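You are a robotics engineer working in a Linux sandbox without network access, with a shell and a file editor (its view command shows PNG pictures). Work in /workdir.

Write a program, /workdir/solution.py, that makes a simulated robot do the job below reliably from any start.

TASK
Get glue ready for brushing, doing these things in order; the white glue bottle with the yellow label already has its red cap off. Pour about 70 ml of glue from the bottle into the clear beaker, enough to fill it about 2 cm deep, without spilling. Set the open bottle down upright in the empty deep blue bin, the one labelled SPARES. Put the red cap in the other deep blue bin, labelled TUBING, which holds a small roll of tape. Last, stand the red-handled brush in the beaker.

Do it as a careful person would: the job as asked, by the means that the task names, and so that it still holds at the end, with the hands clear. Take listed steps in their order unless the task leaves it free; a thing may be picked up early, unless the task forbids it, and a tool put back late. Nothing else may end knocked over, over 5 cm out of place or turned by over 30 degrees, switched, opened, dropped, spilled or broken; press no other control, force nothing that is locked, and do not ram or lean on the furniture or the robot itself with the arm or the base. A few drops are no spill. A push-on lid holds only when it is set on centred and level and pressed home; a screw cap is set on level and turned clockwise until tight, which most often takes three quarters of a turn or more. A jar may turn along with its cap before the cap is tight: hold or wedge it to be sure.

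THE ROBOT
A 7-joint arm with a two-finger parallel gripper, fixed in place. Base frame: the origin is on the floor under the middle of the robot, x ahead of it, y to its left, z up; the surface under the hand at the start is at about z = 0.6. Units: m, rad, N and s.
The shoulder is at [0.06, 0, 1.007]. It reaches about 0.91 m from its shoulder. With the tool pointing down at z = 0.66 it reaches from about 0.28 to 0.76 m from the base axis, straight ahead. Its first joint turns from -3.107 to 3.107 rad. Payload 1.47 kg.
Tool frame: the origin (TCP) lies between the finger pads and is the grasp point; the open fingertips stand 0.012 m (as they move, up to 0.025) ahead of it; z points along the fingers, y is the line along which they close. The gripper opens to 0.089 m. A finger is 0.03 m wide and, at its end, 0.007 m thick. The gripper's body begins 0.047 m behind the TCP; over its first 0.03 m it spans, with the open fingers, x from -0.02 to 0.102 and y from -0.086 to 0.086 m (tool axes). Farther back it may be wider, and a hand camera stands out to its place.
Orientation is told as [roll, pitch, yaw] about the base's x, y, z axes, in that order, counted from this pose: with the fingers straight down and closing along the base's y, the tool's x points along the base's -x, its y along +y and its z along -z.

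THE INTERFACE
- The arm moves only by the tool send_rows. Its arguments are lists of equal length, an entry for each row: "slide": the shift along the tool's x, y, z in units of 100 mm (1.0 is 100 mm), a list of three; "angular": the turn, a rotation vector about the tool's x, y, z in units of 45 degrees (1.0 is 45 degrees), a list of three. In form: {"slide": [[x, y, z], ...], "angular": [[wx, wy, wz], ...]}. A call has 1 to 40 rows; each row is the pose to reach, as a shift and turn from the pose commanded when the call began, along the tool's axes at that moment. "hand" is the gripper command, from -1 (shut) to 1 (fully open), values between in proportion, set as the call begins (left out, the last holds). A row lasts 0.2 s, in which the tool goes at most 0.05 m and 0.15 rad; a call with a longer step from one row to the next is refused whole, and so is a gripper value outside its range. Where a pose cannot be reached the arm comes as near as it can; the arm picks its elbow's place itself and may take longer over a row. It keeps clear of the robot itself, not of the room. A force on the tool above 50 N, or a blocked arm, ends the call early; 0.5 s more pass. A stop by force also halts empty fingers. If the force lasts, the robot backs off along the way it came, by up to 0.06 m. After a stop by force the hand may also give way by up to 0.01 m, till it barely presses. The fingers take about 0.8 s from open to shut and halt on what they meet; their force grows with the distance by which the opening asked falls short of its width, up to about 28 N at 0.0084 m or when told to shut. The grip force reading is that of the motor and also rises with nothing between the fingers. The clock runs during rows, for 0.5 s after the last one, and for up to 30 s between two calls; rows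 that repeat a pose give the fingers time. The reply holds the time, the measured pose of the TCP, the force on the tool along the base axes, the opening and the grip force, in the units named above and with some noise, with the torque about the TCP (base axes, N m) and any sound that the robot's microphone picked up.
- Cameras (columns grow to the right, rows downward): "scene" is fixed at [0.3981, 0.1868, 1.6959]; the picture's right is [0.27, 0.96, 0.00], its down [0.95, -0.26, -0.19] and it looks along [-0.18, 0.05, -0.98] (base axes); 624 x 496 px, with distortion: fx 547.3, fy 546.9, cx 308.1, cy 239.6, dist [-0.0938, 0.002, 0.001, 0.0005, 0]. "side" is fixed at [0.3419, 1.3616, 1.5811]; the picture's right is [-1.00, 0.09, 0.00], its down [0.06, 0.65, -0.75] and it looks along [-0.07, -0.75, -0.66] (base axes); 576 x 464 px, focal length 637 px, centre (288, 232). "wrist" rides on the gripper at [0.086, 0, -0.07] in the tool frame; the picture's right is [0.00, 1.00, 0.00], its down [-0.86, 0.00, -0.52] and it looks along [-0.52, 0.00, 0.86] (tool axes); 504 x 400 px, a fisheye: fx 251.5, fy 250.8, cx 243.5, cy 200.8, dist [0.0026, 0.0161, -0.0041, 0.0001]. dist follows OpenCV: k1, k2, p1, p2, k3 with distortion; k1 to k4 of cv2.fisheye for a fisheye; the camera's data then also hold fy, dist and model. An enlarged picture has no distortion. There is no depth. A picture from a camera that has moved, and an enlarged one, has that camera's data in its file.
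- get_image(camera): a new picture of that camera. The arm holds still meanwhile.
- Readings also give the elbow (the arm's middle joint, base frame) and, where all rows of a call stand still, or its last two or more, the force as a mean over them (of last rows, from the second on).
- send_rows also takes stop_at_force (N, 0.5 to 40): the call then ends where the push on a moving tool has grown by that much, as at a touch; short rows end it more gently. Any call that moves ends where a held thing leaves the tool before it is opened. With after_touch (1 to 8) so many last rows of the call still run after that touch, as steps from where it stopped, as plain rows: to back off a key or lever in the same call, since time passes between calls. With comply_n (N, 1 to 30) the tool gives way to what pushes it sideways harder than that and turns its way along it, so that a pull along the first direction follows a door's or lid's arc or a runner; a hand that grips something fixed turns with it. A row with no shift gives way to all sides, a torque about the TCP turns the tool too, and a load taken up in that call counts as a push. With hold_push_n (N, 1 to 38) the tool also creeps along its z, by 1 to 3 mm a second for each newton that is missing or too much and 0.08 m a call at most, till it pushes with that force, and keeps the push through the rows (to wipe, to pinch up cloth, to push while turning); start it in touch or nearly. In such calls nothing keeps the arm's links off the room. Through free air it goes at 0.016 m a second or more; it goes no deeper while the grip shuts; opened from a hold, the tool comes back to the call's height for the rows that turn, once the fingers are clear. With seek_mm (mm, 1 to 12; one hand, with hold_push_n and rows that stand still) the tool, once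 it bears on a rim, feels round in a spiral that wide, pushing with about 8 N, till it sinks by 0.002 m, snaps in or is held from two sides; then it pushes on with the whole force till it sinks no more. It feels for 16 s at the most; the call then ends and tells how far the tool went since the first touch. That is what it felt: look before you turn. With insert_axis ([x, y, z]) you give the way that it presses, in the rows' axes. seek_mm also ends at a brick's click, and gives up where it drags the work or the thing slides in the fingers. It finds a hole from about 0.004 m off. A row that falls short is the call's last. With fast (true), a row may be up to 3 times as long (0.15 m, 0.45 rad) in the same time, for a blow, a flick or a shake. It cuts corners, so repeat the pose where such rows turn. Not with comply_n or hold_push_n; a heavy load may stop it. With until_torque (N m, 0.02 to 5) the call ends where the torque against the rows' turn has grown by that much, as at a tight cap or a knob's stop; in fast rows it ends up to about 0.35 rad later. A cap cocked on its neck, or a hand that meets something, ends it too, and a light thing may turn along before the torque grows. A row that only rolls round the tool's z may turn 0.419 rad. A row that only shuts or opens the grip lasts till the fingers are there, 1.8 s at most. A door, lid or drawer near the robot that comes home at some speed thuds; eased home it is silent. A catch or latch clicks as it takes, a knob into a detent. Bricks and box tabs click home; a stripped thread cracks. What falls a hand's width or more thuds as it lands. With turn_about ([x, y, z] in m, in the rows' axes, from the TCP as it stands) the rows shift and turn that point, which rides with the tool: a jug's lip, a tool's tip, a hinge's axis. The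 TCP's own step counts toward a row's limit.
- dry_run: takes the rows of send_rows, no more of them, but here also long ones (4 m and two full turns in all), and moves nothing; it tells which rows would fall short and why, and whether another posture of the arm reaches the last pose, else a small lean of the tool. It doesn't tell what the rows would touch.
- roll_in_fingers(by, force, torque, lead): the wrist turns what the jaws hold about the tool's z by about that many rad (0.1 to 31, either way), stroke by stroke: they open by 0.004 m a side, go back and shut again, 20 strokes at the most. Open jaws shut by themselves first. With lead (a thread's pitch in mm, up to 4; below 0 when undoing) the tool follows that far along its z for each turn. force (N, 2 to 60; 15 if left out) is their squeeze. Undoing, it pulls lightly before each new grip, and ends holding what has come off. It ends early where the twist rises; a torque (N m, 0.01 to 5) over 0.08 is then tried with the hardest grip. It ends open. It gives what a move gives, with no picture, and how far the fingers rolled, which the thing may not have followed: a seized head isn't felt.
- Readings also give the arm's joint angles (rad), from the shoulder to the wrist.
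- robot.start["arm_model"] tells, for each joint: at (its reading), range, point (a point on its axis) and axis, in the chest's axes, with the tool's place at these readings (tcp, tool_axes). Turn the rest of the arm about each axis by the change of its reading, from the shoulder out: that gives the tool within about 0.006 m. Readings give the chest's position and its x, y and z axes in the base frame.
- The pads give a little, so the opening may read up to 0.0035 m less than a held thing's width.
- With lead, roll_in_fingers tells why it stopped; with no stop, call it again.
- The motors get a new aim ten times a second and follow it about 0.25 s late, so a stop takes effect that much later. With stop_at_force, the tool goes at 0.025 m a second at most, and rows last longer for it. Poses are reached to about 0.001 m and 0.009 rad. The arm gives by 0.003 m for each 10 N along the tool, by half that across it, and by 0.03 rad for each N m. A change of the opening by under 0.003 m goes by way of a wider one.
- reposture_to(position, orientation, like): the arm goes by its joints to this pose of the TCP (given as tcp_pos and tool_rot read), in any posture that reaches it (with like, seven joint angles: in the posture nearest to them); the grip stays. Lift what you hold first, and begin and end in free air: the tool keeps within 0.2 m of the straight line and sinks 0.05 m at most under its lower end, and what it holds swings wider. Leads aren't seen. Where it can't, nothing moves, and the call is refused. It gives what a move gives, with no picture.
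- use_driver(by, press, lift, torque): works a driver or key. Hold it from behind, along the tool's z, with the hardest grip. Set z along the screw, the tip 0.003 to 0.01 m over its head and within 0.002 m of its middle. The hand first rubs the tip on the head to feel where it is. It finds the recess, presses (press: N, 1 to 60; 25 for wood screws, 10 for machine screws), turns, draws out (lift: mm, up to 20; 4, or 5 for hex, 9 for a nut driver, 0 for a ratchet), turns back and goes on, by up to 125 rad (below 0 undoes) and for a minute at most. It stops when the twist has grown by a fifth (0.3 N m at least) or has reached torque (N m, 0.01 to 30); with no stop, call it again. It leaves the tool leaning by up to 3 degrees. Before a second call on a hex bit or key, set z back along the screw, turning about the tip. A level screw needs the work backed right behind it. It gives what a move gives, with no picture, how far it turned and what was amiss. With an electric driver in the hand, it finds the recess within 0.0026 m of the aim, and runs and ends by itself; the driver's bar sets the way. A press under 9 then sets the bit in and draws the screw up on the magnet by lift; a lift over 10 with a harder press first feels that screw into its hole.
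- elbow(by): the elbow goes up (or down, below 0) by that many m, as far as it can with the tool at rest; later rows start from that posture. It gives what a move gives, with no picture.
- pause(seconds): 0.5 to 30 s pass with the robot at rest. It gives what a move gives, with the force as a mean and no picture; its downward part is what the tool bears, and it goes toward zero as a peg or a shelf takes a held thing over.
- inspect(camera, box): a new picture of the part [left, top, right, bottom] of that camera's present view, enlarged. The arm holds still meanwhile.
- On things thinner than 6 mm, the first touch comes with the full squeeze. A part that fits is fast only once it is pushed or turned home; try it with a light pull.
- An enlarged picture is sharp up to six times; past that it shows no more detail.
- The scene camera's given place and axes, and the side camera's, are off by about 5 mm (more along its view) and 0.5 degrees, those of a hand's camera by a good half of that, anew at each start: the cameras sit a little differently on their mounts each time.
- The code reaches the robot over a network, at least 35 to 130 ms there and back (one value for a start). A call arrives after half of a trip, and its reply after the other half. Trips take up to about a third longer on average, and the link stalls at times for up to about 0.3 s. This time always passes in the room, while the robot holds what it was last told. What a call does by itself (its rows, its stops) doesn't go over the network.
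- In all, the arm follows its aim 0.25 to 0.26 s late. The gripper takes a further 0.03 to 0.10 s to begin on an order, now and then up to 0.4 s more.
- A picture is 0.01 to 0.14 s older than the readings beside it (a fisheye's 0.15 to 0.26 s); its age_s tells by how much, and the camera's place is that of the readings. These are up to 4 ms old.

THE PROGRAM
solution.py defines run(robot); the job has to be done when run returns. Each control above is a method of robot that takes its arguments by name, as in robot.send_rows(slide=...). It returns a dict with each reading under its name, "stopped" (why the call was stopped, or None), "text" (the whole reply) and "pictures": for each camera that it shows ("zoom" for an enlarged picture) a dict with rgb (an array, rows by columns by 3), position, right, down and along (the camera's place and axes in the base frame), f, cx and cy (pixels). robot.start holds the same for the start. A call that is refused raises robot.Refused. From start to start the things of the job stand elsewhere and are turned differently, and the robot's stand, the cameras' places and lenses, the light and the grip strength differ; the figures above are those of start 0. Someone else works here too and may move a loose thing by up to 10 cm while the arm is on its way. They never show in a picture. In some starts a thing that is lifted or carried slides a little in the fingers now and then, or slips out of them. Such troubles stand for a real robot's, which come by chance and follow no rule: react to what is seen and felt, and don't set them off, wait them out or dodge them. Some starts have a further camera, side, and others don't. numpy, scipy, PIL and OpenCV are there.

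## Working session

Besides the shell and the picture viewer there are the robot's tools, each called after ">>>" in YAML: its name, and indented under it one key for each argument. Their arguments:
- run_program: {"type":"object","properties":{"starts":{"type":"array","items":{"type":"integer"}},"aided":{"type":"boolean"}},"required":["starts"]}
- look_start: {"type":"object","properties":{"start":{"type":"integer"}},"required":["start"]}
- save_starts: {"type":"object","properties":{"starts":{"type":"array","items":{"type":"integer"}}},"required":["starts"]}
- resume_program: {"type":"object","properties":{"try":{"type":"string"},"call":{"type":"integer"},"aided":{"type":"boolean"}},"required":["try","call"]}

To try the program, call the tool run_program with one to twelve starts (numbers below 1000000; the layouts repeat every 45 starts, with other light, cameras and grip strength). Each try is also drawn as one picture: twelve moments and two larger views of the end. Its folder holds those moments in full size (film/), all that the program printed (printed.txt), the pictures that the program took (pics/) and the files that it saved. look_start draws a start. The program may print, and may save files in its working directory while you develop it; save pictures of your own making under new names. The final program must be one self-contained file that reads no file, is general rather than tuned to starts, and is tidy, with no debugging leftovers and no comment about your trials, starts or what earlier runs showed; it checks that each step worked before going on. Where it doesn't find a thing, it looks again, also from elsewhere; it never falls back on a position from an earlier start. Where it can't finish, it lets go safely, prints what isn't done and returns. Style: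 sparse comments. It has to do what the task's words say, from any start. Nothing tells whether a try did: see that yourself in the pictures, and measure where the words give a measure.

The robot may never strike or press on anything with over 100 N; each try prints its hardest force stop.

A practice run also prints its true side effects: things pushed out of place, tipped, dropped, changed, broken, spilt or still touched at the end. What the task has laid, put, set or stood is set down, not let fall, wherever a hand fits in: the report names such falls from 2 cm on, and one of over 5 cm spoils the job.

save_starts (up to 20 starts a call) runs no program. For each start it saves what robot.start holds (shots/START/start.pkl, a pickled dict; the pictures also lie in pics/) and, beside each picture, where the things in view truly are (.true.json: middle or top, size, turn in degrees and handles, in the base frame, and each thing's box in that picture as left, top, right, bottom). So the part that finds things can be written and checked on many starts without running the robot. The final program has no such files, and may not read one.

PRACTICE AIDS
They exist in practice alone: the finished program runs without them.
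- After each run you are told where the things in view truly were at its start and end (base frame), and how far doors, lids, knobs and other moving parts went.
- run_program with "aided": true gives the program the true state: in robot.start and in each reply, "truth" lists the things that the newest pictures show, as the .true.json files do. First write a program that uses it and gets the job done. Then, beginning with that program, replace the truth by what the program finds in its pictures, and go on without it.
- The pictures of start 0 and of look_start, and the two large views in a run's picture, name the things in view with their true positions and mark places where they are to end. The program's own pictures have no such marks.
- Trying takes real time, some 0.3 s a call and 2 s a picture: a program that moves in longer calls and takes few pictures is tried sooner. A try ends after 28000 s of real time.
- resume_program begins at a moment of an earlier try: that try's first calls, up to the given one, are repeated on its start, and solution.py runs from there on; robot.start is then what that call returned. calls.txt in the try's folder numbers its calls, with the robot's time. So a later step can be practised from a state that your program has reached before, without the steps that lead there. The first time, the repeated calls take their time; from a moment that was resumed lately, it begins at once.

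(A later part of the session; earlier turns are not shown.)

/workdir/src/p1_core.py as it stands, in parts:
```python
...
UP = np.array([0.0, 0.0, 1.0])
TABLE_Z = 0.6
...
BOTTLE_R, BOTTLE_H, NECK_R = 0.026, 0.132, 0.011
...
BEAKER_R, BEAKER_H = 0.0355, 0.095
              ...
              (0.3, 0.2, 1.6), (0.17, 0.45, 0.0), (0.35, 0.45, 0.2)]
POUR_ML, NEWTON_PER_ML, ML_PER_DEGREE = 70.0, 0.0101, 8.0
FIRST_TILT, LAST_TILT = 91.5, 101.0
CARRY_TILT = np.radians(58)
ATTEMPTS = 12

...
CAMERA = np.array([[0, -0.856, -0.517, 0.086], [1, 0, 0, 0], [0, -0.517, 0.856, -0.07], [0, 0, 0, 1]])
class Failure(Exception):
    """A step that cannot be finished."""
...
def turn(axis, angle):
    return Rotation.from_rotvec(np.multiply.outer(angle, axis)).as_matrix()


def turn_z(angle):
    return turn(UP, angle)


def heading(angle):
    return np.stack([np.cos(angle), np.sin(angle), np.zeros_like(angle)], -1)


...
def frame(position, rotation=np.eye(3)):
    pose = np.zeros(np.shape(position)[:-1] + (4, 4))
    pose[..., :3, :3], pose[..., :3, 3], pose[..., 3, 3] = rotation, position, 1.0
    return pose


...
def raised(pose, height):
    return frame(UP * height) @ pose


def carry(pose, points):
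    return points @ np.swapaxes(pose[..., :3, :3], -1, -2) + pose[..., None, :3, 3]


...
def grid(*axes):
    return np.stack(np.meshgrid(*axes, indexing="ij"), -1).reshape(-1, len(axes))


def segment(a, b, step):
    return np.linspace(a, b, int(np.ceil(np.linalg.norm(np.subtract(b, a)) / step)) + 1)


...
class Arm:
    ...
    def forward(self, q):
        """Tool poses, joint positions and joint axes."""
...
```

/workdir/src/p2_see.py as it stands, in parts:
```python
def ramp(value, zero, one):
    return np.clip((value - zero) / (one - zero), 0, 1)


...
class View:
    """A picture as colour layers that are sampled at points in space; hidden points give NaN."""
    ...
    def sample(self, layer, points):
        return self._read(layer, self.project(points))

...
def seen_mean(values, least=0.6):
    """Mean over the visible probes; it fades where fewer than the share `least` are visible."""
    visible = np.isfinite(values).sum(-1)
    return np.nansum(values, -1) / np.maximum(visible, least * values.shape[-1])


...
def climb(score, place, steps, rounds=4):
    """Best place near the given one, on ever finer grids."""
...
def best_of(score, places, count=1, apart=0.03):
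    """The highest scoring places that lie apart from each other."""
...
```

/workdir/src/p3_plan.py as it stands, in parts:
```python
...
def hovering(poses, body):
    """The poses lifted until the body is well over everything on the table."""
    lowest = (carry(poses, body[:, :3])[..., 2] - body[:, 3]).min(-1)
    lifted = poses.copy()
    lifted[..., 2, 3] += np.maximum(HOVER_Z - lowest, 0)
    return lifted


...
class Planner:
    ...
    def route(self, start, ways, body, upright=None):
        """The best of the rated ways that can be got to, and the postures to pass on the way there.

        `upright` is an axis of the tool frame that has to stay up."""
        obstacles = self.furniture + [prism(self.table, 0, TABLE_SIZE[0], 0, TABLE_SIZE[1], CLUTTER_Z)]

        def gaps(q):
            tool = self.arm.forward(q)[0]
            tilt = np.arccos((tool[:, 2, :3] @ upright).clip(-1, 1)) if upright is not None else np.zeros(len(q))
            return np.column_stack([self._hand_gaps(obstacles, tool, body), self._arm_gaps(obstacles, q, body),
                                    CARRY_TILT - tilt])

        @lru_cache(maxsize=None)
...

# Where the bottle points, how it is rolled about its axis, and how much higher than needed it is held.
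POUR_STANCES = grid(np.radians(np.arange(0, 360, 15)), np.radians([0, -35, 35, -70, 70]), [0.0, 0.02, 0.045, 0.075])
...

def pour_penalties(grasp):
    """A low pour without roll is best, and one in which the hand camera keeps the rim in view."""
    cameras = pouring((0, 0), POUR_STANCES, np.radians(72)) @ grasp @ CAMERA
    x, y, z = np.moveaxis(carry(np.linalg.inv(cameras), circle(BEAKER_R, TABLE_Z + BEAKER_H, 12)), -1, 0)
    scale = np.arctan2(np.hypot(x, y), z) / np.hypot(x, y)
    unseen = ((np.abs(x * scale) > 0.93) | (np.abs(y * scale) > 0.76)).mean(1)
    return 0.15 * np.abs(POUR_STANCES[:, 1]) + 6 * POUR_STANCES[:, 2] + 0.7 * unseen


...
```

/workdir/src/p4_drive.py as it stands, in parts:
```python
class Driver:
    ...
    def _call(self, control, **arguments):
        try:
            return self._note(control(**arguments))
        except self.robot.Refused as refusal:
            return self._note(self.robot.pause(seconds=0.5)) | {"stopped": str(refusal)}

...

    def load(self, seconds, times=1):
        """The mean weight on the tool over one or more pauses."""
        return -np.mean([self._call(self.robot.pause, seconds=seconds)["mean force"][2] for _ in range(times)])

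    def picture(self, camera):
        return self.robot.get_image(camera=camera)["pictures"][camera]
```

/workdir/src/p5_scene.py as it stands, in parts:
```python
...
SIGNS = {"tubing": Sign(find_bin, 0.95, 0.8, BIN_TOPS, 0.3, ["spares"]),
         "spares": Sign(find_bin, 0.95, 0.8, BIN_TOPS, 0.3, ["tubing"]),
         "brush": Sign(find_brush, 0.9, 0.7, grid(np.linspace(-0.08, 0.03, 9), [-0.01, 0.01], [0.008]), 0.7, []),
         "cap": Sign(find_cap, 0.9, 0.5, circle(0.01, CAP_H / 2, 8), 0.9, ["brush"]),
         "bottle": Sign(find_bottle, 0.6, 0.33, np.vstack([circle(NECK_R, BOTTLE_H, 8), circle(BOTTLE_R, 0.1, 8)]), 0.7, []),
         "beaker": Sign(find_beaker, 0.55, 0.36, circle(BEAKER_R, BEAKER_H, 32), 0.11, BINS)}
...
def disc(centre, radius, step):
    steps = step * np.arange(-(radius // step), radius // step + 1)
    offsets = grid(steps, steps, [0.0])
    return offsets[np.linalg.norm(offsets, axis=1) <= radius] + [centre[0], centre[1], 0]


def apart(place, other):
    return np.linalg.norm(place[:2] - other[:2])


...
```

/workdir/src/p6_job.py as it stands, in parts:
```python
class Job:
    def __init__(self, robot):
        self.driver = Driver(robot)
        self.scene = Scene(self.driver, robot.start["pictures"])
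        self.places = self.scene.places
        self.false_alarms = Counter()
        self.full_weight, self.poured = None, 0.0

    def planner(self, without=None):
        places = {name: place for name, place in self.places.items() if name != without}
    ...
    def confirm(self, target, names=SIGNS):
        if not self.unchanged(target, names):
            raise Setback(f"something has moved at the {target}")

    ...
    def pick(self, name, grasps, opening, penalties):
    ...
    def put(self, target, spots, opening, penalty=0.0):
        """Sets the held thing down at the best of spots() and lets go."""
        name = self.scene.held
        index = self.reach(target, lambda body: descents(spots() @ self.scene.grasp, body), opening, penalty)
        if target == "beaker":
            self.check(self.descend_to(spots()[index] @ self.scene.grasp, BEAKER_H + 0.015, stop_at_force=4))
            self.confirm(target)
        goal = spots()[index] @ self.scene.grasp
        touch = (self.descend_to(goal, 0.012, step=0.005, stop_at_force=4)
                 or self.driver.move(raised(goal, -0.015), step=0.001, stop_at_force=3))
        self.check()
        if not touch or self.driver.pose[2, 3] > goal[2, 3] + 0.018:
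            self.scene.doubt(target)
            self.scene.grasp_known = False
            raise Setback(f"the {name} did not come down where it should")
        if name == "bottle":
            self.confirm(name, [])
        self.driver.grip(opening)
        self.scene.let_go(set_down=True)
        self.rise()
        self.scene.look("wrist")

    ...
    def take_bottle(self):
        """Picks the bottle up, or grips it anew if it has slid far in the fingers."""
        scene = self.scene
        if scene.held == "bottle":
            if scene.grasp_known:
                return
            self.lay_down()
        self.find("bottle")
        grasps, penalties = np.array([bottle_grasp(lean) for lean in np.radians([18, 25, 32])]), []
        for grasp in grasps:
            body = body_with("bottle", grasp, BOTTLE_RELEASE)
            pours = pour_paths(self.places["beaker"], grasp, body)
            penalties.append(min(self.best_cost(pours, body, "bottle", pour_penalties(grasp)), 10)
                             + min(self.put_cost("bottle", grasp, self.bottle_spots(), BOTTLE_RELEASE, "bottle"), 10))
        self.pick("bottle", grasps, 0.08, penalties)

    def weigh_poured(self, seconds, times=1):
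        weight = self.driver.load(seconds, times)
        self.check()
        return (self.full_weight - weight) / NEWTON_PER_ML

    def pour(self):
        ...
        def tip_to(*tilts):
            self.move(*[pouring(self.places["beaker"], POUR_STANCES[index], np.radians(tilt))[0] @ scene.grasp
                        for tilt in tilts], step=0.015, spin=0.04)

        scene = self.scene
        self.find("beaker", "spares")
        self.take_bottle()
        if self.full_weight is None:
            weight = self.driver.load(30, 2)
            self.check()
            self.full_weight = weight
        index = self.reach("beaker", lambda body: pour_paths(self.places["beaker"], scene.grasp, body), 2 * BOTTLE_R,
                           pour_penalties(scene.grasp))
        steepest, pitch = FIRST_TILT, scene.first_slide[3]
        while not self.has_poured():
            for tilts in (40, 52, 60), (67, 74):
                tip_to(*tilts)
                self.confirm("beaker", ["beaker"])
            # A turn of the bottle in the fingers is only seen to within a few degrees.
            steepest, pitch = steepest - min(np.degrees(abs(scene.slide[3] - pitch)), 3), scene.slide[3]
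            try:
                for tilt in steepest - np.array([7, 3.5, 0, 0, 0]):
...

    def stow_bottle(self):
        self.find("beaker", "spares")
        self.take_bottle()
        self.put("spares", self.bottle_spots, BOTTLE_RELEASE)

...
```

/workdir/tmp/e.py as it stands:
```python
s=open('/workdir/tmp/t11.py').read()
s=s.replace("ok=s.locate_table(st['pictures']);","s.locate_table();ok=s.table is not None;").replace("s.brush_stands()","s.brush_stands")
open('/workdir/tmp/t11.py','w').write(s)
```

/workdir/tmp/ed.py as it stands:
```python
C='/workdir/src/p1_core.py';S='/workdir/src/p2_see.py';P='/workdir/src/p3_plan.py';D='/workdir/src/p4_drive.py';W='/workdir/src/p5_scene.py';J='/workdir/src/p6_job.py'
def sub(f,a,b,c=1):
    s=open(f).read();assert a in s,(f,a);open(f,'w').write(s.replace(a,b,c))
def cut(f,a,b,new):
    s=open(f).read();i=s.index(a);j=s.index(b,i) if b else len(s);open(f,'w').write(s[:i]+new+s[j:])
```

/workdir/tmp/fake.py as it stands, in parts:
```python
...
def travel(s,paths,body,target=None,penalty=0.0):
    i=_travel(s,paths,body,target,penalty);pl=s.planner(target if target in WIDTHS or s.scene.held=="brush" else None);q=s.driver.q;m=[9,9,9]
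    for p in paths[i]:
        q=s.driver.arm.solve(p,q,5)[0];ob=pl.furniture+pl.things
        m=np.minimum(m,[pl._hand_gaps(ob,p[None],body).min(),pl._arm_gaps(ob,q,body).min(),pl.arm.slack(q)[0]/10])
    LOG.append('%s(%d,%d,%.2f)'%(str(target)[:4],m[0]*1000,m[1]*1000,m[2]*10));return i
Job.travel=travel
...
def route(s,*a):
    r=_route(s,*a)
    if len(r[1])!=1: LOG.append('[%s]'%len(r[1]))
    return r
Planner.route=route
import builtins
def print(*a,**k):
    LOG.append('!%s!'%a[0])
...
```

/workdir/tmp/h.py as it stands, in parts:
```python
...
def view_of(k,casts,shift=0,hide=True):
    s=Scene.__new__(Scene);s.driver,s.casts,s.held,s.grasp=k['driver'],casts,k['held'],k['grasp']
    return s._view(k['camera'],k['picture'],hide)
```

```bash
cd /workdir; cat tmp/t22.py; timeout 500 python3 tmp/t22.py "runs('01')" 2>&1 | cut -c1-220 | tail -60; cat tmp/t24.py
```

```text
exec(open('tmp/h.py').read())
for run in eval(sys.argv[1]):
    L=pickle.load(open(f'runs/{run}/log.pkl','rb'));g=None;w0=None;o=[];pend=[];n=0
    for l in L:
        if l['kind']=='look' and 'pose' in l and l['held']=='bottle': g=l['grasp']
        if l['kind']!='call' or l['name']!='pause': continue
        r=l['reply'];s=l['args']['seconds']
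        if s<1: o.append('(BROKE)');continue
        w=-r['mean force'][2];R=Rotation.from_euler('xyz',r['tool_rot']).as_matrix()@FINGERS_DOWN;tilt=np.degrees(np.arccos((R@g[:3,:3].T)[2,2]))
        if s==30:
            pend.append(w)
            if len(pend)==2:
                if w0 is None: w0=np.mean(pend);o.append('W %.2f %.2f'%tuple(pend))
                else: o.append('=> %.0f,%.0f t%.0f\n      '%(*((w0-np.array(pend))/.0101),r['time']))
                pend=[]
        else: o.append('%.1f:%.0f'%(tilt,(w0-w)/.0101))
    print(run,*o)
/workdir/tmp/t22.py:9: RuntimeWarning: invalid value encountered in arccos
  w=-r['mean force'][2];R=Rotation.from_euler('xyz',r['tool_rot']).as_matrix()@FINGERS_DOWN;tilt=np.degrees(np.arccos((R@g[:3,:3].T)[2,2]))
010_start13 W 1.65 1.68 (BROKE) 84.2:0 88.1:18 91.7:37 91.7:47 91.4:62 => 62,62 t240
       85.4:51 89.1:63 92.2:65 92.6:58 92.8:50 => 56,60 t338
       86.2:44 90.3:54 93.6:69 93.6:61 93.6:67 => 72,68 t436
      
010_start21 W 1.73 1.63 83.9:-2 87.1:8 91.2:17 90.8:57 90.8:46 => 52,50 t268
       86.3:56 89.9:47 93.0:55 93.3:69 93.7:63 => 68,69 t366
      
010_start26 W 1.67 1.65 84.4:24 87.5:7 91.2:32 91.6:50 90.9:41 => 52,59 t230
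       85.5:67 89.1:58 92.8:81 92.8:57 92.3:71 => 72,71 t327
      
010_start3 W 1.68 1.65 84.1:25 88.0:5 91.4:38 91.4:45 91.4:44 => 54,53 t264
       83.3:69 87.1:49 90.3:55 90.5:59 90.5:64 => 62,63 t362
       84.5:54 87.6:69 91.6:61 91.1:69 91.5:82 => 71,64 t461
       (BROKE)
011_start1 W 1.70 1.65 84.0:7 87.5:13 90.9:55 90.8:41 90.8:50 => 59,58 t261
       84.9:60 88.0:51 92.3:37 91.8:55 91.7:73 (BROKE)
011_start10 W 1.63 1.65 83.3:9 86.3:0 90.0:19 90.0:33 90.2:41 => 41,34 t226
       87.0:51 90.6:37 94.5:53 94.0:54 94.0:68 (BROKE) 89.0:50 92.2:61 96.3:68 95.9:66 95.9:69 => 61,75 t390
      
011_start12 W 1.70 1.62 83.5:-1 87.2:6 90.7:42 90.7:50 90.7:45 => 50,51 t241
       85.9:43 89.2:55 92.6:48 93.3:51 92.6:58 => 62,62 t339
       86.9:69 90.1:77 93.8:53 93.8:69 93.8:73 => 66,71 t436
       (BROKE)
011_start14 W 1.68 1.66 83.5:4 87.4:15 90.7:28 90.6:50 90.6:49 => 51,47 t267
       85.8:65 89.2:38 92.7:47 92.7:44 92.6:60 (BROKE)
011_start15 W 1.67 1.70 84.2:7 87.8:14 91.1:19 91.3:43 91.3:51 => 51,60 t236
       86.0:81 89.3:54 93.0:63 93.0:54 93.3:69 => 76,72 t334
      
011_start16 W 1.65 1.66 83.9:-4 87.2:11 91.2:32 91.2:34 90.5:74 (BROKE) 85.5:63 89.1:76 93.0:60 92.2:65 92.9:69 => 60,76 t326
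       (BROKE) (BROKE)
011_start17 W 1.64 1.70 84.6:-4 87.8:26 91.3:25 91.7:39 91.6:63 (BROKE) 84.4:54 87.6:49 91.2:55 91.2:66 91.2:44 (BROKE) => 59,57 t333
      
011_start19 W 1.66 1.64 84.6:-4 87.7:9 91.4:47 91.8:45 91.4:50 (BROKE) 87.4:70 90.9:58 94.5:60 94.3:52 94.3:53 => 53,57 t286
       81.5:79 85.0:48 88.7:69 88.2:74 88.6:69 => 62,61 t392
       82.4:47 85.7:55 89.4:69 89.3:66 89.3:77 => 64,62 t488
       83.5:58 87.1:57 90.3:60 90.2:63 90.7:62 => 60,61 t585
       81.4:61 85.1:55 88.3:54 88.7:63 88.7:69 => 65,63 t692
       82.5:75 86.1:61 89.4:69 89.4:63 89.2:63 => 61,62 t788
       83.5:63 87.2:57 90.5:62 90.4:67 90.4:65 => 60,62 t885
       81.5:63 85.2:62 88.6:50 88.6:51 88.6:58 => 64,63 t981
       82.4:60 86.1:57 89.8:70 89.7:63 89.7:75 => 61,62 t1077
       84.1:53 87.9:59 91.0:67 91.0:58 91.3:54 => 60,58 t1318
       85.4:73 89.1:63 92.2:58 92.2:71 92.5:63 => 63,60 t1415
       86.4:56 89.6:70 93.2:64 93.2:83 93.5:68 => 64,59 t1512
       87.1:68 90.6:73 94.1:53 94.3:58 93.9:69 => 66,67 t1610
       87.8:85 91.3:67 94.9:49 94.9:58 94.9:62 => 62,73 t1707
      
011_start4 W 1.65 1.71 84.5:23 88.0:10 91.4:48 91.5:41 91.5:57 (BROKE) 85.2:47 89.1:54 92.7:59 92.7:59 92.6:50 (BROKE) => 52,57 t367
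      
011_start5 W 1.62 1.64 84.2:-11 87.9:0 91.3:37 91.3:37 91.3:37 (BROKE) 86.0:43 89.5:50 93.1:70 93.1:52 93.1:73 => 50,67 t332
      
011_start6 W 1.66 1.67 84.5:0 87.6:8 91.4:19 90.8:46 91.3:59 (BROKE) 84.1:43 87.4:34 91.1:50 91.0:52 91.5:56 => 52,61 t284
       82.0:65 85.9:46 89.5:58 88.9:57 89.4:50 => 61,60 t382
       83.7:55 87.0:38 90.8:78 90.7:65 90.6:54 => 59,65 t480
      
011_start8 W 1.68 1.67
exec(open('tmp/h.py').read())
from scipy.optimize import least_squares,minimize
np.set_printoptions(precision=4,suppress=True)
Vs=[]
for i in range(60):
    st=pickle.load(open(f'shots/{i}/start.pkl','rb'));p=st['pictures']['wrist'];v=View(p,(0,0));v.layers={'grey':v.layers['grey']};v.tool=frame(v.position,v.axes.T)@np.linalg.inv(CAMERA);Vs.append(v)
v=Vs[33]
px=(np.array([(1184,552),(1226,467),(1258,410),(1284,411),(1316,495),(1283,618)])-[1008,360]+[0,440]+.5)/2-.5
X=[.013,.013,.013,.015,-.015,-.015]
O=np.array([[x,*least_squares(lambda u:v.project(carry(v.tool,np.array([[x,*u]])))[0]-q,[-.04,0]).x] for x,q in zip(X,px)]);print(O)
def score(v,O,shifts,w=1.0):
    line=np.vstack([np.linspace(a,b,9)[1:-1] for a,b in pairwise(O)]);dirs=np.repeat(np.diff(O,axis=0),7,0)
    tot=0
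    for s in (1,-1):
        m=np.array([1,s,1]);across=s*np.cross(dirs*m,line*m-CAMERA[:3,3]);across*=w*.0004/np.linalg.norm(across,axis=1,keepdims=True)
        a,b=(v.sample('grey',carry(v.tool,line*m+k*across-shifts[:,None])) for k in (1,-1))
        tot=tot+seen_mean(np.tanh((a-b)/1.0))
    return tot/2
g=np.arange(-.01,.0105,.001);G=grid(g,g,g)
def fit(v,O):
    s=best_of(lambda t:score(v,O,t,2.),G)[0];return climb(lambda t:score(v,O,t),s,(.0005,)*3,3)
print(score(v,O,np.zeros((1,3))))
for it in range(3):
    F=[fit(v,O) for v in Vs];T=np.array([f[0] for f in F]);q=np.array([f[1] for f in F]);print('mean',T.mean(0),'sd',T.std(0),'q',np.percentile(q,[0,10,50]))
    m=T.mean(0)*[1,0,1];O=O-m;T=T-m
    for k in range(len(O)):
        def f(u):
            P=O.copy();P[k,1:]+=u/1000;return -np.mean([score(v,P,t[None])[0] for v,t in zip(Vs[::2],T[::2])])
        O[k,1:]+=minimize(f,[0,0],method='Nelder-Mead',options=dict(initial_simplex=[[0,0],[.4,0],[0,.4]],xatol=.05,maxfev=40)).x/1000
    print(O)
print((T*1000).round(1)[[0,3,6,19,26,33]],np.abs(T).max(0))
pickle.dump((O,T),open('tmp/seat.pkl','wb'))
```

```bash
cd /workdir; cp -r src tmp/src_v11; cat tmp/ed.py > tmp/e.py; cat >> tmp/e.py <<'EOF'
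sub(C,"70.0, 0.0101, 8.0\nFIRST_TILT, LAST_TILT = 91.5, 101.0\nCARRY_TILT = np.radians(58)\n","70.0, 0.0101, 7.0\nFIRST_TILT, LAST_TILT = 93.0, 101.0\nCARRY_TILTS = np.radians([9, 18, 58])\n")
cut(D,"    def load(","    def picture(",'''    def load(self, seconds):
        """The mean weight on the tool over a rest of that length."""
        count = int(np.ceil(seconds / 10))
        replies = [self._call(self.robot.pause, seconds=seconds / count) for _ in range(count)]
        whole = [reply for reply in replies if not reply["stopped"]] or replies
        return -np.mean([reply["mean force"][2] for reply in whole])

''')
sub(P,'''        `upright` is an axis of the tool frame that has to stay up."""
        obstacles''','''        `upright` is an axis of the tool frame that has to stay up, as nearly as the way allows."""
        routes = (self._route(start, ways, body, upright, limit) for limit in CARRY_TILTS[-1 if upright is None else 0:])
        return next((route for route in routes if route[0] is not None), (None, []))

    def _route(self, start, ways, body, upright, most_tilt):
        obstacles''')
sub(P,"CARRY_TILT - tilt","most_tilt - tilt")
cut(P,"# Where the bottle points","def pour_penalties",'''# Where the bottle points, its roll about its axis, how much higher than needed it is held, and its tilt on arrival.
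POUR_STANCES = grid(np.radians(np.arange(0, 360, 15)), np.radians([0, -35, 35, -70, 70]), [0.0, 0.02, 0.045, 0.075],
                    np.radians([0, 40]))


def pouring(beaker, stances, tilt):
    """The bottle with its lip over the beaker's middle and its side clear of the rim; more upright, it stands back."""
    azimuth, roll, extra_height, least_tilt = np.atleast_2d(stances).T
    tilt = np.maximum(tilt, least_tilt)
    axes, back, steep = turn_z(azimuth) @ turn([0, 1, 0], tilt), ramp(tilt, 0.69, 0.0), np.maximum(tilt, 0.69)
    height = TABLE_Z + BEAKER_H + (0.034 + 0.033 * np.cos(steep)) / np.sin(steep) + 0.11 * back + extra_height
    lip = [beaker[0], beaker[1], 0] + np.outer(height, UP) - (0.003 + 0.07 * back[:, None]) * heading(azimuth)
    return frame(lip - axes @ [NECK_R - 0.002, 0, BOTTLE_H], axes @ turn_z(roll))


def pour_paths(beaker, grasp, body):
    tilts = np.radians([0, 20, 40, 52, 64, 76, 88, LAST_TILT])
    paths = np.stack([pouring(beaker, POUR_STANCES, tilt) for tilt in tilts], 1) @ grasp
    return np.concatenate([hovering(paths[:, :1], body), paths], 1)


''')
sub(P,'''"""A low pour without roll is best, and one in which the hand camera keeps the rim in view."""''','''"""Best is a low pour without roll, begun upright, in which the hand camera keeps the rim in view."""''')
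sub(P,"6 * POUR_STANCES[:, 2] + 0.7 * unseen","6 * POUR_STANCES[:, 2] + 1.5 * POUR_STANCES[:, 3] + 0.7 * unseen")
sub(J,"        self.full_weight, self.poured = None, 0.0\n","        self.full_weight, self.poured = None, 0.0\n        self.steepest, self.pitch = FIRST_TILT, 0.0\n")
sub(J,'''        self.pick("bottle", grasps, 0.08, penalties)
''','''        self.steepest, self.pitch = FIRST_TILT, 0.0
        self.pick("bottle", grasps, 0.08, penalties)
''')
sub(J,"def weigh_poured(self, seconds, times=1):\n        weight = self.driver.load(seconds, times)","def weigh_poured(self, seconds):\n        weight = self.driver.load(seconds)")
sub(J,"self.driver.load(30, 2)","self.driver.load(60)")
cut(J,"        steepest, pitch = FIRST_TILT, scene","    def stow_bottle",'''        tip_to(0, 20)
        while not self.has_poured():
            for tilts in (40, 52, 60), (67, 74):
                tip_to(*tilts)
                self.confirm("beaker", ["beaker"])
            # A turn of the bottle in the fingers is only seen to within a few degrees.
            self.steepest -= min(np.degrees(abs(scene.slide[3] - self.pitch)), 3)
            self.pitch = scene.slide[3]
            try:
                for tilt in self.steepest - np.array([8, 4, 0, 0, 0]):
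                    tip_to(tilt)
                    if self.weigh_poured(3) > POUR_ML + 20:
                        break
            finally:
                if scene.held:
                    tip_to(80, 70, 60, 50, 40)
            self.poured = self.weigh_poured(60)
            if self.steepest >= LAST_TILT and not self.has_poured():
                raise Failure(f"the bottle gave only {self.poured:.0f} ml")
            self.steepest = min(self.steepest + (POUR_ML - self.poured) / ML_PER_DEGREE, LAST_TILT)
        print(f"Poured {self.poured:.0f} ml by weight.")
        tip_to(20, 0)

    def has_poured(self):
        return self.poured > POUR_ML - 6

''')
sub(J,"self.put(\"spares\", self.bottle_spots","self.put(\"spares\", self.bottle_spots")
sub(J,"raised(goal, -0.015), step=0.001","raised(goal, -0.03), step=0.001")
F='/workdir/tmp/fake.py'
sub(F,"    if len(r[1])!=1: LOG.append('[%s]'%len(r[1]))\n","""    if len(r[1])!=1: LOG.append('[%s]'%len(r[1]))
    if a[3] is not None and len(r[1]):
        qs=np.vstack([segment(x,y,.05) for x,y in pairwise([a[0],*r[1]])]);LOG.append('T%.0f'%np.degrees(np.arccos((s.arm.forward(qs)[0][:,2,:3]@a[3]).clip(-1,1))).max())
""")
sub(F,"    LOG.append('%s(%d,%d,%.2f)'","    if target=='beaker' and s.scene.held=='bottle': LOG.append(str((POUR_STANCES[i]*[57.3,57.3,1000,57.3]).round().astype(int)))\n    LOG.append('%s(%d,%d,%.2f)'")
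EOF
python3 tmp/e.py; export OMP_NUM_THREADS=1; (timeout 570 python3 tmp/fake.py 'range(0,45,2)' > tmp/o1.txt 2>&1 &) ; timeout 560 python3 tmp/fake.py 'range(1,45,2)' > tmp/o2.txt 2>&1; sleep 5; cat tmp/o1.txt tmp/o2.txt | sort -n | sed -E 's/None\([^)]*\) //; s/ cap\(.* (n[0-9]+ t[0-9]+)/ \1/'
```

```text
0 bott(95,99,0.31) bottle L25 T1 [150  35  45   0] beak(24,70,0.29) !Poured 77 ml by weight.! T2 spar(17,99,0.30) n112 t38
1 bott(52,138,0.54) bottle L25 T2 [120 -35  45   0] beak(24,65,0.60) !Poured 77 ml by weight.! [2] T4 spar(21,69,0.98) n110 t29
2 bott(112,117,0.38) bottle L25 T7 [150 -35  45   0] beak(24,72,0.73) !Poured 77 ml by weight.! T5 spar(21,115,0.29) n109 t36
3 bott(78,117,0.37) bottle L25 T40 [165 -70  75  40] beak(9,85,0.25) !Poured 77 ml by weight.! T40 spar(17,55,1.00) n95 t18
4 bott(32,95,0.47) bottle L25 T17 [  0 -35   0   0] beak(8,61,0.21) !Poured 77 ml by weight.! T3 spar(17,91,0.96) [2] n100 t43
5 bott(64,98,0.48) bottle L25 T1 [135   0  45   0] beak(22,63,0.64) !Poured 77 ml by weight.! T0 spar(15,107,0.31) n116 t29
6 bott(43,123,0.83) bottle L25 T1 [135   0  45   0] beak(22,74,0.46) !Poured 77 ml by weight.! T0 spar(15,109,0.25) n106 t32
7 bott(91,105,0.32) bottle L32 T4 [75 35  0  0] beak(11,83,0.33) !Poured 77 ml by weight.! T2 spar(12,101,0.23) [2] n97 t40
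8 bott(41,117,0.52) bottle L25 T1 [345 -35   0   0] beak(8,94,0.30) !Poured 77 ml by weight.! T4 spar(17,102,0.94) n97 t45
9 bott(52,110,0.34) bottle L32 T3 [120  35   0   0] beak(11,81,0.32) !Poured 77 ml by weight.! [3] T7 spar(12,62,0.62) n110 t44
10 bott(74,145,0.67) bottle L25 T2 [165   0  45   0] beak(22,63,0.51) !Poured 77 ml by weight.! T0 spar(15,110,0.23) n94 t23
11 bott(88,120,0.48) bottle L25 T3 [105  35  75   0] beak(16,63,0.17) !Poured 77 ml by weight.! [2] T6 spar(21,59,0.76) n92 t33
12 bott(96,91,0.30) bottle L32 T5 [90 35 20  0] beak(13,66,0.17) !Poured 77 ml by weight.! [2] T6 spar(12,96,0.29) [2] n100 t35
13 bott(47,115,0.29) bottle L32 T0 [120   0   0   0] beak(10,77,0.57) !Poured 77 ml by weight.! [2] T7 spar(12,73,0.95) n120 t30
14 bott(54,98,0.51) bottle L25 T1 [135 -35  75   0] beak(53,75,0.28) !Poured 77 ml by weight.! T5 spar(16,82,0.28) n94 t17
15 bott(48,121,0.44) bottle L25 T0 [120   0   0   0] beak(4,34,0.54) !Poured 77 ml by weight.! T1 spar(15,110,0.34) n111 t33
16 bott(72,133,0.42) bottle L32 T1 [150  35   0   0] beak(11,31,0.37) !Poured 77 ml by weight.! T0 spar(12,81,0.25) [2] n96 t32
17 bott(35,143,0.45) bottle L18 T0 [135  35   0   0] beak(6,55,0.38) !Poured 77 ml by weight.! T0 spar(28,74,0.41) n113 t35
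18 bott(57,121,0.42) bottle L25 T16 [285 -35   0   0] beak(8,30,0.22) !Poured 77 ml by weight.! T4 spar(17,125,0.67) n111 t43
19 bott(66,97,0.43) bottle L25 T1 [135 -35   0   0] beak(8,19,0.15) !Poured 77 ml by weight.! T2 spar(15,89,0.35) n95 t17
20 bott(90,115,0.39) bottle L25 T8 [150 -35  45   0] beak(24,71,0.77) !Poured 77 ml by weight.! T2 spar(15,118,0.47) n92 t16
21 bott(32,122,0.38) bottle L25 T5 [285 -35   0   0] beak(8,39,0.46) !Poured 77 ml by weight.! [2] T5 spar(15,87,0.68) n113 t35
22 bott(78,114,0.55) bottle L25 T5 [150 -35  45   0] beak(24,64,0.53) !Poured 77 ml by weight.! [2] T7 spar(17,87,0.72) n110 t23
23 bott(41,151,0.51) bottle L25 T3 [120 -35  45   0] beak(24,69,0.60) !Poured 77 ml by weight.! [2] T4 spar(21,79,0.98) n89 t18
24 bott(80,128,0.44) bottle L25 T0 [135   0  45   0] beak(22,55,0.63) !Poured 77 ml by weight.! T1 spar(15,82,0.39) n93 t30
25 bott(38,95,0.44) bottle L25 T1 [120  35   0   0] beak(8,46,0.44) !Poured 77 ml by weight.! [2] T2 spar(21,120,0.53) [2] n113 t42
26 bott(61,127,0.54) bottle L25 T2 [135 -35   0   0] beak(8,43,0.25) !Poured 77 ml by weight.! T2 spar(15,80,0.41) n115 t30
27 bott(33,102,0.41) bottle L25 T2 [90 35  0  0] beak(8,74,0.23) !Poured 77 ml by weight.! [2] T5 spar(21,133,0.58) [2] n120 t42
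28 bott(63,109,0.39) bottle L25 T1 [135  35   0   0] beak(8,34,0.38) !Poured 77 ml by weight.! [3] T5 spar(21,108,0.98) [2] n116 t37
29 bott(51,145,0.52) bottle L25 T2 [60 35  0  0] beak(8,75,0.35) !Poured 77 ml by weight.! T3 spar(21,71,0.27) [2] n95 t44
30 bott(74,108,0.40) bottle L25 [2] T40 [300  35   0   0] beak(8,56,0.26) !Poured 77 ml by weight.! T3 spar(17,104,0.87) n112 t29
31 bott(67,100,0.32) bottle L25 T2 [120 -35   0   0] beak(8,39,0.52) !Poured 77 ml by weight.! T4 spar(15,81,0.99) n107 t26
32 bott(98,105,0.33) bottle L25 T0 [120  35   0   0] beak(8,61,0.20) !Poured 77 ml by weight.! T1 spar(15,76,0.34) n110 t32
33 bott(26,76,0.21) bottle L25 T1 [105  35   0   0] beak(8,49,0.33) !Poured 77 ml by weight.! T3 spar(21,128,0.48) n92 t32
34 bott(33,84,0.65) bottle L25 T4 [135  35   0   0] beak(8,52,0.32) !Poured 77 ml by weight.! T0 spar(15,106,0.38) n94 t20
```

```bash
cd /workdir; export OMP_NUM_THREADS=1; sed -e "s#'src/'#'tmp/src_v11/'#; s#\*\[57.3,57.3,1000,57.3\]#*[57.3,57.3,1000]#" tmp/fake.py > tmp/fake_old.py; (timeout 570 python3 tmp/fake.py 'range(35,45)' > tmp/o1.txt 2>&1 &) ; timeout 560 python3 tmp/fake_old.py '[0,1,2,3,5,6,10,11,14,20,22,24,30]' > tmp/o2.txt 2>&1; sleep 5; cat tmp/o1.txt tmp/o2.txt | sed -E 's/None\([^)]*\) //; s/ cap\(.* (n[0-9]+ t[0-9]+)/ \1/'
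```

```text
35 bott(67,123,0.39) bottle L25 T5 [135  35  75   0] beak(16,76,0.45) !Poured 77 ml by weight.! T4 spar(21,138,0.39) n115 t24
36 bott(77,120,0.35) bottle L32 T1 [105  35   0   0] beak(11,70,0.34) !Poured 77 ml by weight.! [2] T8 spar(12,50,0.74) n98 t29
37 bott(53,81,0.69) bottle L25 T1 [135  35   0   0] beak(8,45,0.43) !Poured 77 ml by weight.! T0 spar(15,91,0.31) n95 t27
38 bott(97,135,0.47) bottle L25 T1 [150  35  45   0] beak(24,39,0.41) !Poured 77 ml by weight.! [2] T6 spar(21,50,0.83) n102 t20
39 bott(97,119,0.61) bottle L25 T2 [120 -35   0   0] beak(8,63,0.39) !Poured 77 ml by weight.! [2] T2 spar(21,45,0.85) n106 t22
40 bott(61,166,0.56) bottle L25 T4 [135   0  45   0] beak(22,73,0.50) !Poured 77 ml by weight.! T2 spar(21,136,0.41) n109 t24
41 bott(65,109,0.32) bottle L25 T0 [120  35   0   0] beak(8,48,0.45) !Poured 77 ml by weight.! [2] T2 spar(21,136,0.34) n99 t26
42 bott(75,130,0.51) bottle L25 [2] T7 [135 -70  45   0] beak(22,49,0.25) !Poured 77 ml by weight.! T5 spar(15,115,0.95) n94 t16
43 bott(95,187,0.63) bottle L25 T1 [255 -35  75   0] beak(22,172,0.27) !Poured 77 ml by weight.! T1 spar(15,120,0.78) n85 t25
0 bott(95,99,0.31) bottle L25 T40 [180  35  45] beak(24,76,0.53) !Poured 68 ml by weight.! T40 spar(17,99,0.30) n103 t19
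1 bott(52,138,0.54) bottle L25 T40 [135   0  45] beak(22,94,0.69) !Poured 68 ml by weight.! T40 spar(21,69,0.98) n101 t18
2 bott(112,117,0.38) bottle L25 T40 [150   0  45] beak(22,66,0.41) !Poured 68 ml by weight.! [2] T40 spar(21,115,0.29) n99 t21
3 bott(78,117,0.37) bottle L25 T40 [165 -70  75] beak(9,85,0.25) !Poured 68 ml by weight.! T40 spar(17,55,1.00) n85 t10
5 bott(64,98,0.48) bottle L25 T40 [195 -35   0] beak(8,47,0.30) !Poured 68 ml by weight.! T40 spar(15,107,0.31) n107 t17
6 bott(43,123,0.83) bottle L25 T40 [315  35   0] beak(8,98,0.66) !Poured 68 ml by weight.! T40 spar(21,60,0.99) n100 t19
10 bott(74,145,0.67) bottle L25 [2] T40 [165   0  45] beak(22,77,0.65) !Poured 68 ml by weight.! T40 spar(21,102,0.97) n89 t14
11 bott(88,120,0.48) bottle L25 T40 [165  35  75] beak(20,71,0.36) !Poured 68 ml by weight.! T40 spar(21,59,0.76) n82 t18
14 bott(54,98,0.51) bottle L25 [2] T40 [165 -35   0] beak(8,83,0.70) !Poured 68 ml by weight.! [2] T40 spar(15,116,0.44) n89 t14
20 bott(90,115,0.39) bottle L25 T40 [165   0  45] beak(22,49,0.72) !Poured 68 ml by weight.! T40 spar(16,81,0.32) n82 t15
22 bott(78,114,0.55) bottle L25 T40 [180 -35   0] beak(8,80,0.83) !Poured 68 ml by weight.! T40 spar(17,87,0.72) n100 t23
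24 bott(80,128,0.44) bottle L25 T40 [135   0  45] beak(22,67,0.61) !Poured 68 ml by weight.! T40 spar(15,82,0.39) n84 t20
30 bott(74,108,0.40) bottle L25 T40 [135 -35   0] beak(8,107,0.48) !Poured 68 ml by weight.! [2] T40 spar(21,116,0.31) n102 t26
```

```bash
cd /workdir; cat > tmp/t25.py <<'EOF'
exec(open('tmp/h.py').read())
O,_=pickle.load(open('tmp/seat.pkl','rb'))
def score(v,tool,shifts,w=1.0):
    line=np.vstack([np.linspace(a,b,9)[1:-1] for a,b in pairwise(O)]);dirs=np.repeat(np.diff(O,axis=0),7,0)
    tot=0
    for s in (1,-1):
        m=np.array([1,s,1]);across=s*np.cross(dirs*m,line*m-CAMERA[:3,3]);across*=w*.0004/np.linalg.norm(across,axis=1,keepdims=True)
        a,b=(v.sample('grey',carry(tool,line*m+k*across-shifts[:,None])) for k in (1,-1))
        tot=tot+seen_mean(np.tanh((a-b)/1.0))
    return tot/2
g=np.arange(-.01,.0105,.001);G=grid(g,g,g)
def fit(v,tool):
    s=best_of(lambda t:score(v,tool,t,2.),G)[0];return climb(lambda t:score(v,tool,t),s,(.0005,)*3,3)
out={}
for run in eval(sys.argv[1]):
    S,K,casts,_=load(run)
    Ts=[fit(View(k['picture'],casts['wrist']),k['pose']) for k in K if k['camera']=='wrist' and 'pose' in k and k['gap']>.087]
    T=Ts[0][0];rows=[]
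    for k in K:
        if k['camera']!='wrist' or 'pose' not in k: continue
        v=None
        for n,t in k['true'].items():
            if n==k['held'] or n not in k['places'] or n not in k['shifts']: continue
            c=np.array(t['centre']);tp=np.array([*c[:2],0])
            if abs(c[2]-.6-dict(bottle=.066,beaker=.0475,cap=.008,brush=.006)[n])>.003 or np.linalg.norm(c-k['picture']['position'])>.45: continue
            if apart(k['places'][n],tp)>.02: continue
            v=v or view_of(k,casts);p0=np.array(k['picture']['position']);e=[]
            for sh in 0,1:
                v.position=p0+sh*k['pose'][:3,:3]@T
                pl,sc=SIGNS[n].finder(v,lambda st:disc(tp,.013,min(st,.002)))
                e.append(pl[:2]-tp[:2] if pl is not None else np.full(2,np.nan))
            rows.append((n,np.array(e),k['pose'],p0,c))
    out[run]=(T,rows)
    E=np.array([np.linalg.norm(r[1],axis=1) for r in rows])*1000
    print(run,[(t*1000).round(1).tolist() for t,q in Ts[:3]],'q%.2f'%Ts[0][1],len(E),'median',np.nanmedian(E,0),'max',np.nanmax(E,0),flush=True)
pickle.dump(out,open(sys.argv[2],'wb'))
EOF
export OMP_NUM_THREADS=1; (timeout 570 python3 tmp/t25.py "runs('011')" tmp/s1.pkl > tmp/o1.txt 2>&1 &) ; timeout 560 python3 tmp/t25.py "runs('00[78]')" tmp/s2.pkl > tmp/o2.txt 2>&1; sleep 20; cat tmp/o1.txt tmp/o2.txt
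```

```text
011_start1 [[0.3, 0.1, 3.4], [0.2, 0.1, 3.4], [0.5, 0.6, 3.0]] q0.71 31 median [3.7 1.8] max [13.2  6. ]
011_start10 [[-0.1, -0.5, 2.4], [-0.1, -0.5, 2.5], [-0.1, -0.8, 2.2]] q0.52 23 median [2.2 1.4] max [3.7 2.8]
Traceback (most recent call last):
  File "/workdir/tmp/t25.py", line 23, in <module>
    if n==k['held'] or n not in k['places'] or n not in k['shifts']: continue
                                                        ~^^^^^^^^^^
KeyError: 'shifts'
```

```bash
cd /workdir; sed -i "s/n not in k\['shifts'\]/n not in k.get('shifts',k['places'])/" tmp/t25.py; export OMP_NUM_THREADS=1; timeout 560 python3 tmp/t25.py "runs('008')" tmp/s2.pkl > tmp/o2.txt 2>&1; cat tmp/o1.txt tmp/o2.txt
```

```text
011_start1 [[0.3, 0.1, 3.4], [0.2, 0.1, 3.4], [0.5, 0.6, 3.0]] q0.71 31 median [3.7 1.8] max [13.2  6. ]
011_start10 [[-0.1, -0.5, 2.4], [-0.1, -0.5, 2.5], [-0.1, -0.8, 2.2]] q0.52 23 median [2.2 1.4] max [3.7 2.8]
011_start12 [[-1.8, -1.3, 3.7], [-2.0, -1.3, 3.7], [-1.6, -1.3, 4.0]] q0.43 22 median [2.6 2.1] max [6.1 5. ]
011_start14 [[3.1, -2.1, -4.5], [3.0, -2.1, -4.5], [2.8, -1.8, -4.5]] q0.57 28 median [2.9 1.8] max [7.9 4.1]
011_start15 [[0.5, 3.9, -2.9], [0.5, 3.9, -2.9], [0.6, 3.6, -3.4]] q0.65 24 median [4. 2.] max [7.3 4.6]
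011_start16 [[-1.5, 0.7, 1.2], [-1.6, 0.7, 1.1], [-1.5, 0.7, 1.5]] q0.61 36 median [2.3 1.8] max [7.1 5.2]
011_start17 [[-1.3, 1.7, 3.7], [-1.3, 1.7, 3.7], [-1.4, 2.1, 3.6]] q0.64 30 median [3.  1.6] max [9.8 4.3]
011_start19 [[-5.3, 3.9, 8.0], [-5.3, 3.9, 8.0], [-5.2, 3.6, 8.4]] q0.62 73 median [8.1 2.2] max [16.3  4.6]
011_start4 [[-3.3, -1.3, 3.9], [-3.4, -1.3, 3.9], [-3.0, -0.8, 3.8]] q0.66 45 median [3.8 1.8] max [9.9 6.9]
011_start5 [[3.0, 2.0, -2.8], [3.0, 2.0, -2.9], [2.7, 2.2, -3.4]] q0.50 41 median [2.9 1.9] max [7.3 5. ]
011_start6 [[3.0, 2.5, -0.1], [3.0, 2.5, 0.1], [2.3, 2.2, 0.3]] q0.50 25 median [3.3 2.3] max [6.2 5.5]
011_start8 [[0.2, 0.4, 2.0], [0.2, 0.4, 1.9], [-3.4, -1.5, 5.3]] q0.65 27 median [2.  1.5] max [5.  5.2]
008_start11 [[-2.4, 1.5, -2.2], [-1.6, 1.6, -2.5], [-1.6, 1.7, -2.2]] q0.50 66 median [3.  2.2] max [12.6 13.7]
008_start13 [[-2.3, 0.4, -1.3], [-2.1, 0.1, -1.7], [-3.0, 0.5, -1.9]] q0.69 59 median [3.9 2.7] max [13.  15.5]
008_start18 [[2.5, -0.5, -3.8], [1.8, -0.7, -2.2], [2.1, -0.8, -3.0]] q0.60 31 median [3.1 1.8] max [17.8  6.1]
008_start2 [[2.0, 1.6, 1.2], [1.6, 2.0, 1.4], [2.2, 2.6, 1.0]] q0.68 83 median [4.5 2.2] max [12.6 12.6]
008_start21 [[-1.0, 2.4, -2.1], [-1.1, 3.0, -1.5], [-0.7, 2.9, -2.6]] q0.64 99 median [4.3 1.7] max [12.6 17.7]
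008_start26 [[0.7, -2.9, 4.7], [0.9, -2.6, 4.4], [1.1, -2.8, 4.4]] q0.51 74 median [6.5 2.9] max [15.5 13.8]
008_start3 [[-0.7, -0.4, 3.9], [-0.5, -0.7, 3.3], [-0.9, -1.0, 3.9]] q0.63 21 median [2.1 1.3] max [7.2 5.4]
008_start30 [[-2.8, 0.6, 6.5], [-3.4, 0.6, 6.1], [-3.0, 0.6, 6.7]] q0.67 27 median [4.7 2.3] max [12.6 12.6]
008_start35 [[-0.7, -0.9, 0.4], [-0.4, -0.6, 0.7], [-1.2, -0.8, 0.3]] q0.56 81 median [2.7 2.7] max [15.5 15.9]
008_start42 [[-3.0, 1.2, 3.7], [-3.1, 1.1, 3.0], [-2.8, 1.3, 3.1]] q0.46 26 median [3.5 3.4] max [12.6 12.6]
008_start7 [[0.9, 2.2, -6.2], [1.1, 1.9, -5.8], [1.6, 2.4, -5.8]] q0.60 68 median [4.2 2.4] max [19.4 20.8]
008_start9 [[-6.5, -0.8, 4.7], [-6.7, -0.5, 4.9], [-5.8, -0.5, 4.7]] q0.50 72 median [7.6 2.4] max [15.3 14.4]
```

```bash
cd /workdir; cat > tmp/t26.py <<'EOF'
exec(open('tmp/h.py').read())
from scipy.optimize import least_squares
R={**pickle.load(open('tmp/s1.pkl','rb')),**pickle.load(open('tmp/s2.pkl','rb'))}
A=[];b=[];N=[];TT=[]
for run,(T,rows) in R.items():
    for n,e,pose,p0,c in rows:
        if not np.isfinite(e).all() or np.linalg.norm(e[1])>.007: continue
        P=np.array([*c[:2],.6+dict(bottle=.12,beaker=.094,cap=.008,brush=.006)[n]]);s=P-p0
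        Jm=np.hstack([np.eye(2),-s[:2,None]/s[2]])@pose[:3,:3]
        A.append(np.hstack([Jm,Jm*T]));b.append(-e[1]);N+=[n]*2
A=np.vstack(A);b=np.concatenate(b);N=np.array(N)
for cols in 3,6:
    x=least_squares(lambda x:(A[:,:cols]@x-b)*1000,np.zeros(cols),loss='soft_l1').x
    print(x[:3]*1000,(x[3:]*100).round(),b.std()*1000,(A[:,:cols]@x-b).std()*1000,{n:round((A[:,:cols]@x-b)[N==n].std()*1000,2) for n in set(N)})
print(pickle.load(open('tmp/seat.pkl','rb'))[0]*1000)
EOF
python3 tmp/t26.py
```

```text
[-0.1 -0.   0.5] [] 1.7218359600299813 1.705644339590393 {np.str_('bottle'): np.float64(1.01), np.str_('brush'): np.float64(1.86), np.str_('beaker'): np.float64(1.78), np.str_('cap'): np.float64(1.61)}
[-0.1 -0.   0.5] [-0. -3. -1.] 1.7218359600299813 1.705831160260578 {np.str_('bottle'): np.float64(1.01), np.str_('brush'): np.float64(1.85), np.str_('beaker'): np.float64(1.79), np.str_('cap'): np.float64(1.6)}
[[ 10.5 -56.4 -27.6]
 [ 10.5 -56.4 -14.1]
 [ 10.5 -54.9  14.9]
 [ 12.5 -46.3  12.6]
 [-17.5 -46.1  12.7]
 [-17.5 -46.1 -25.8]]
```

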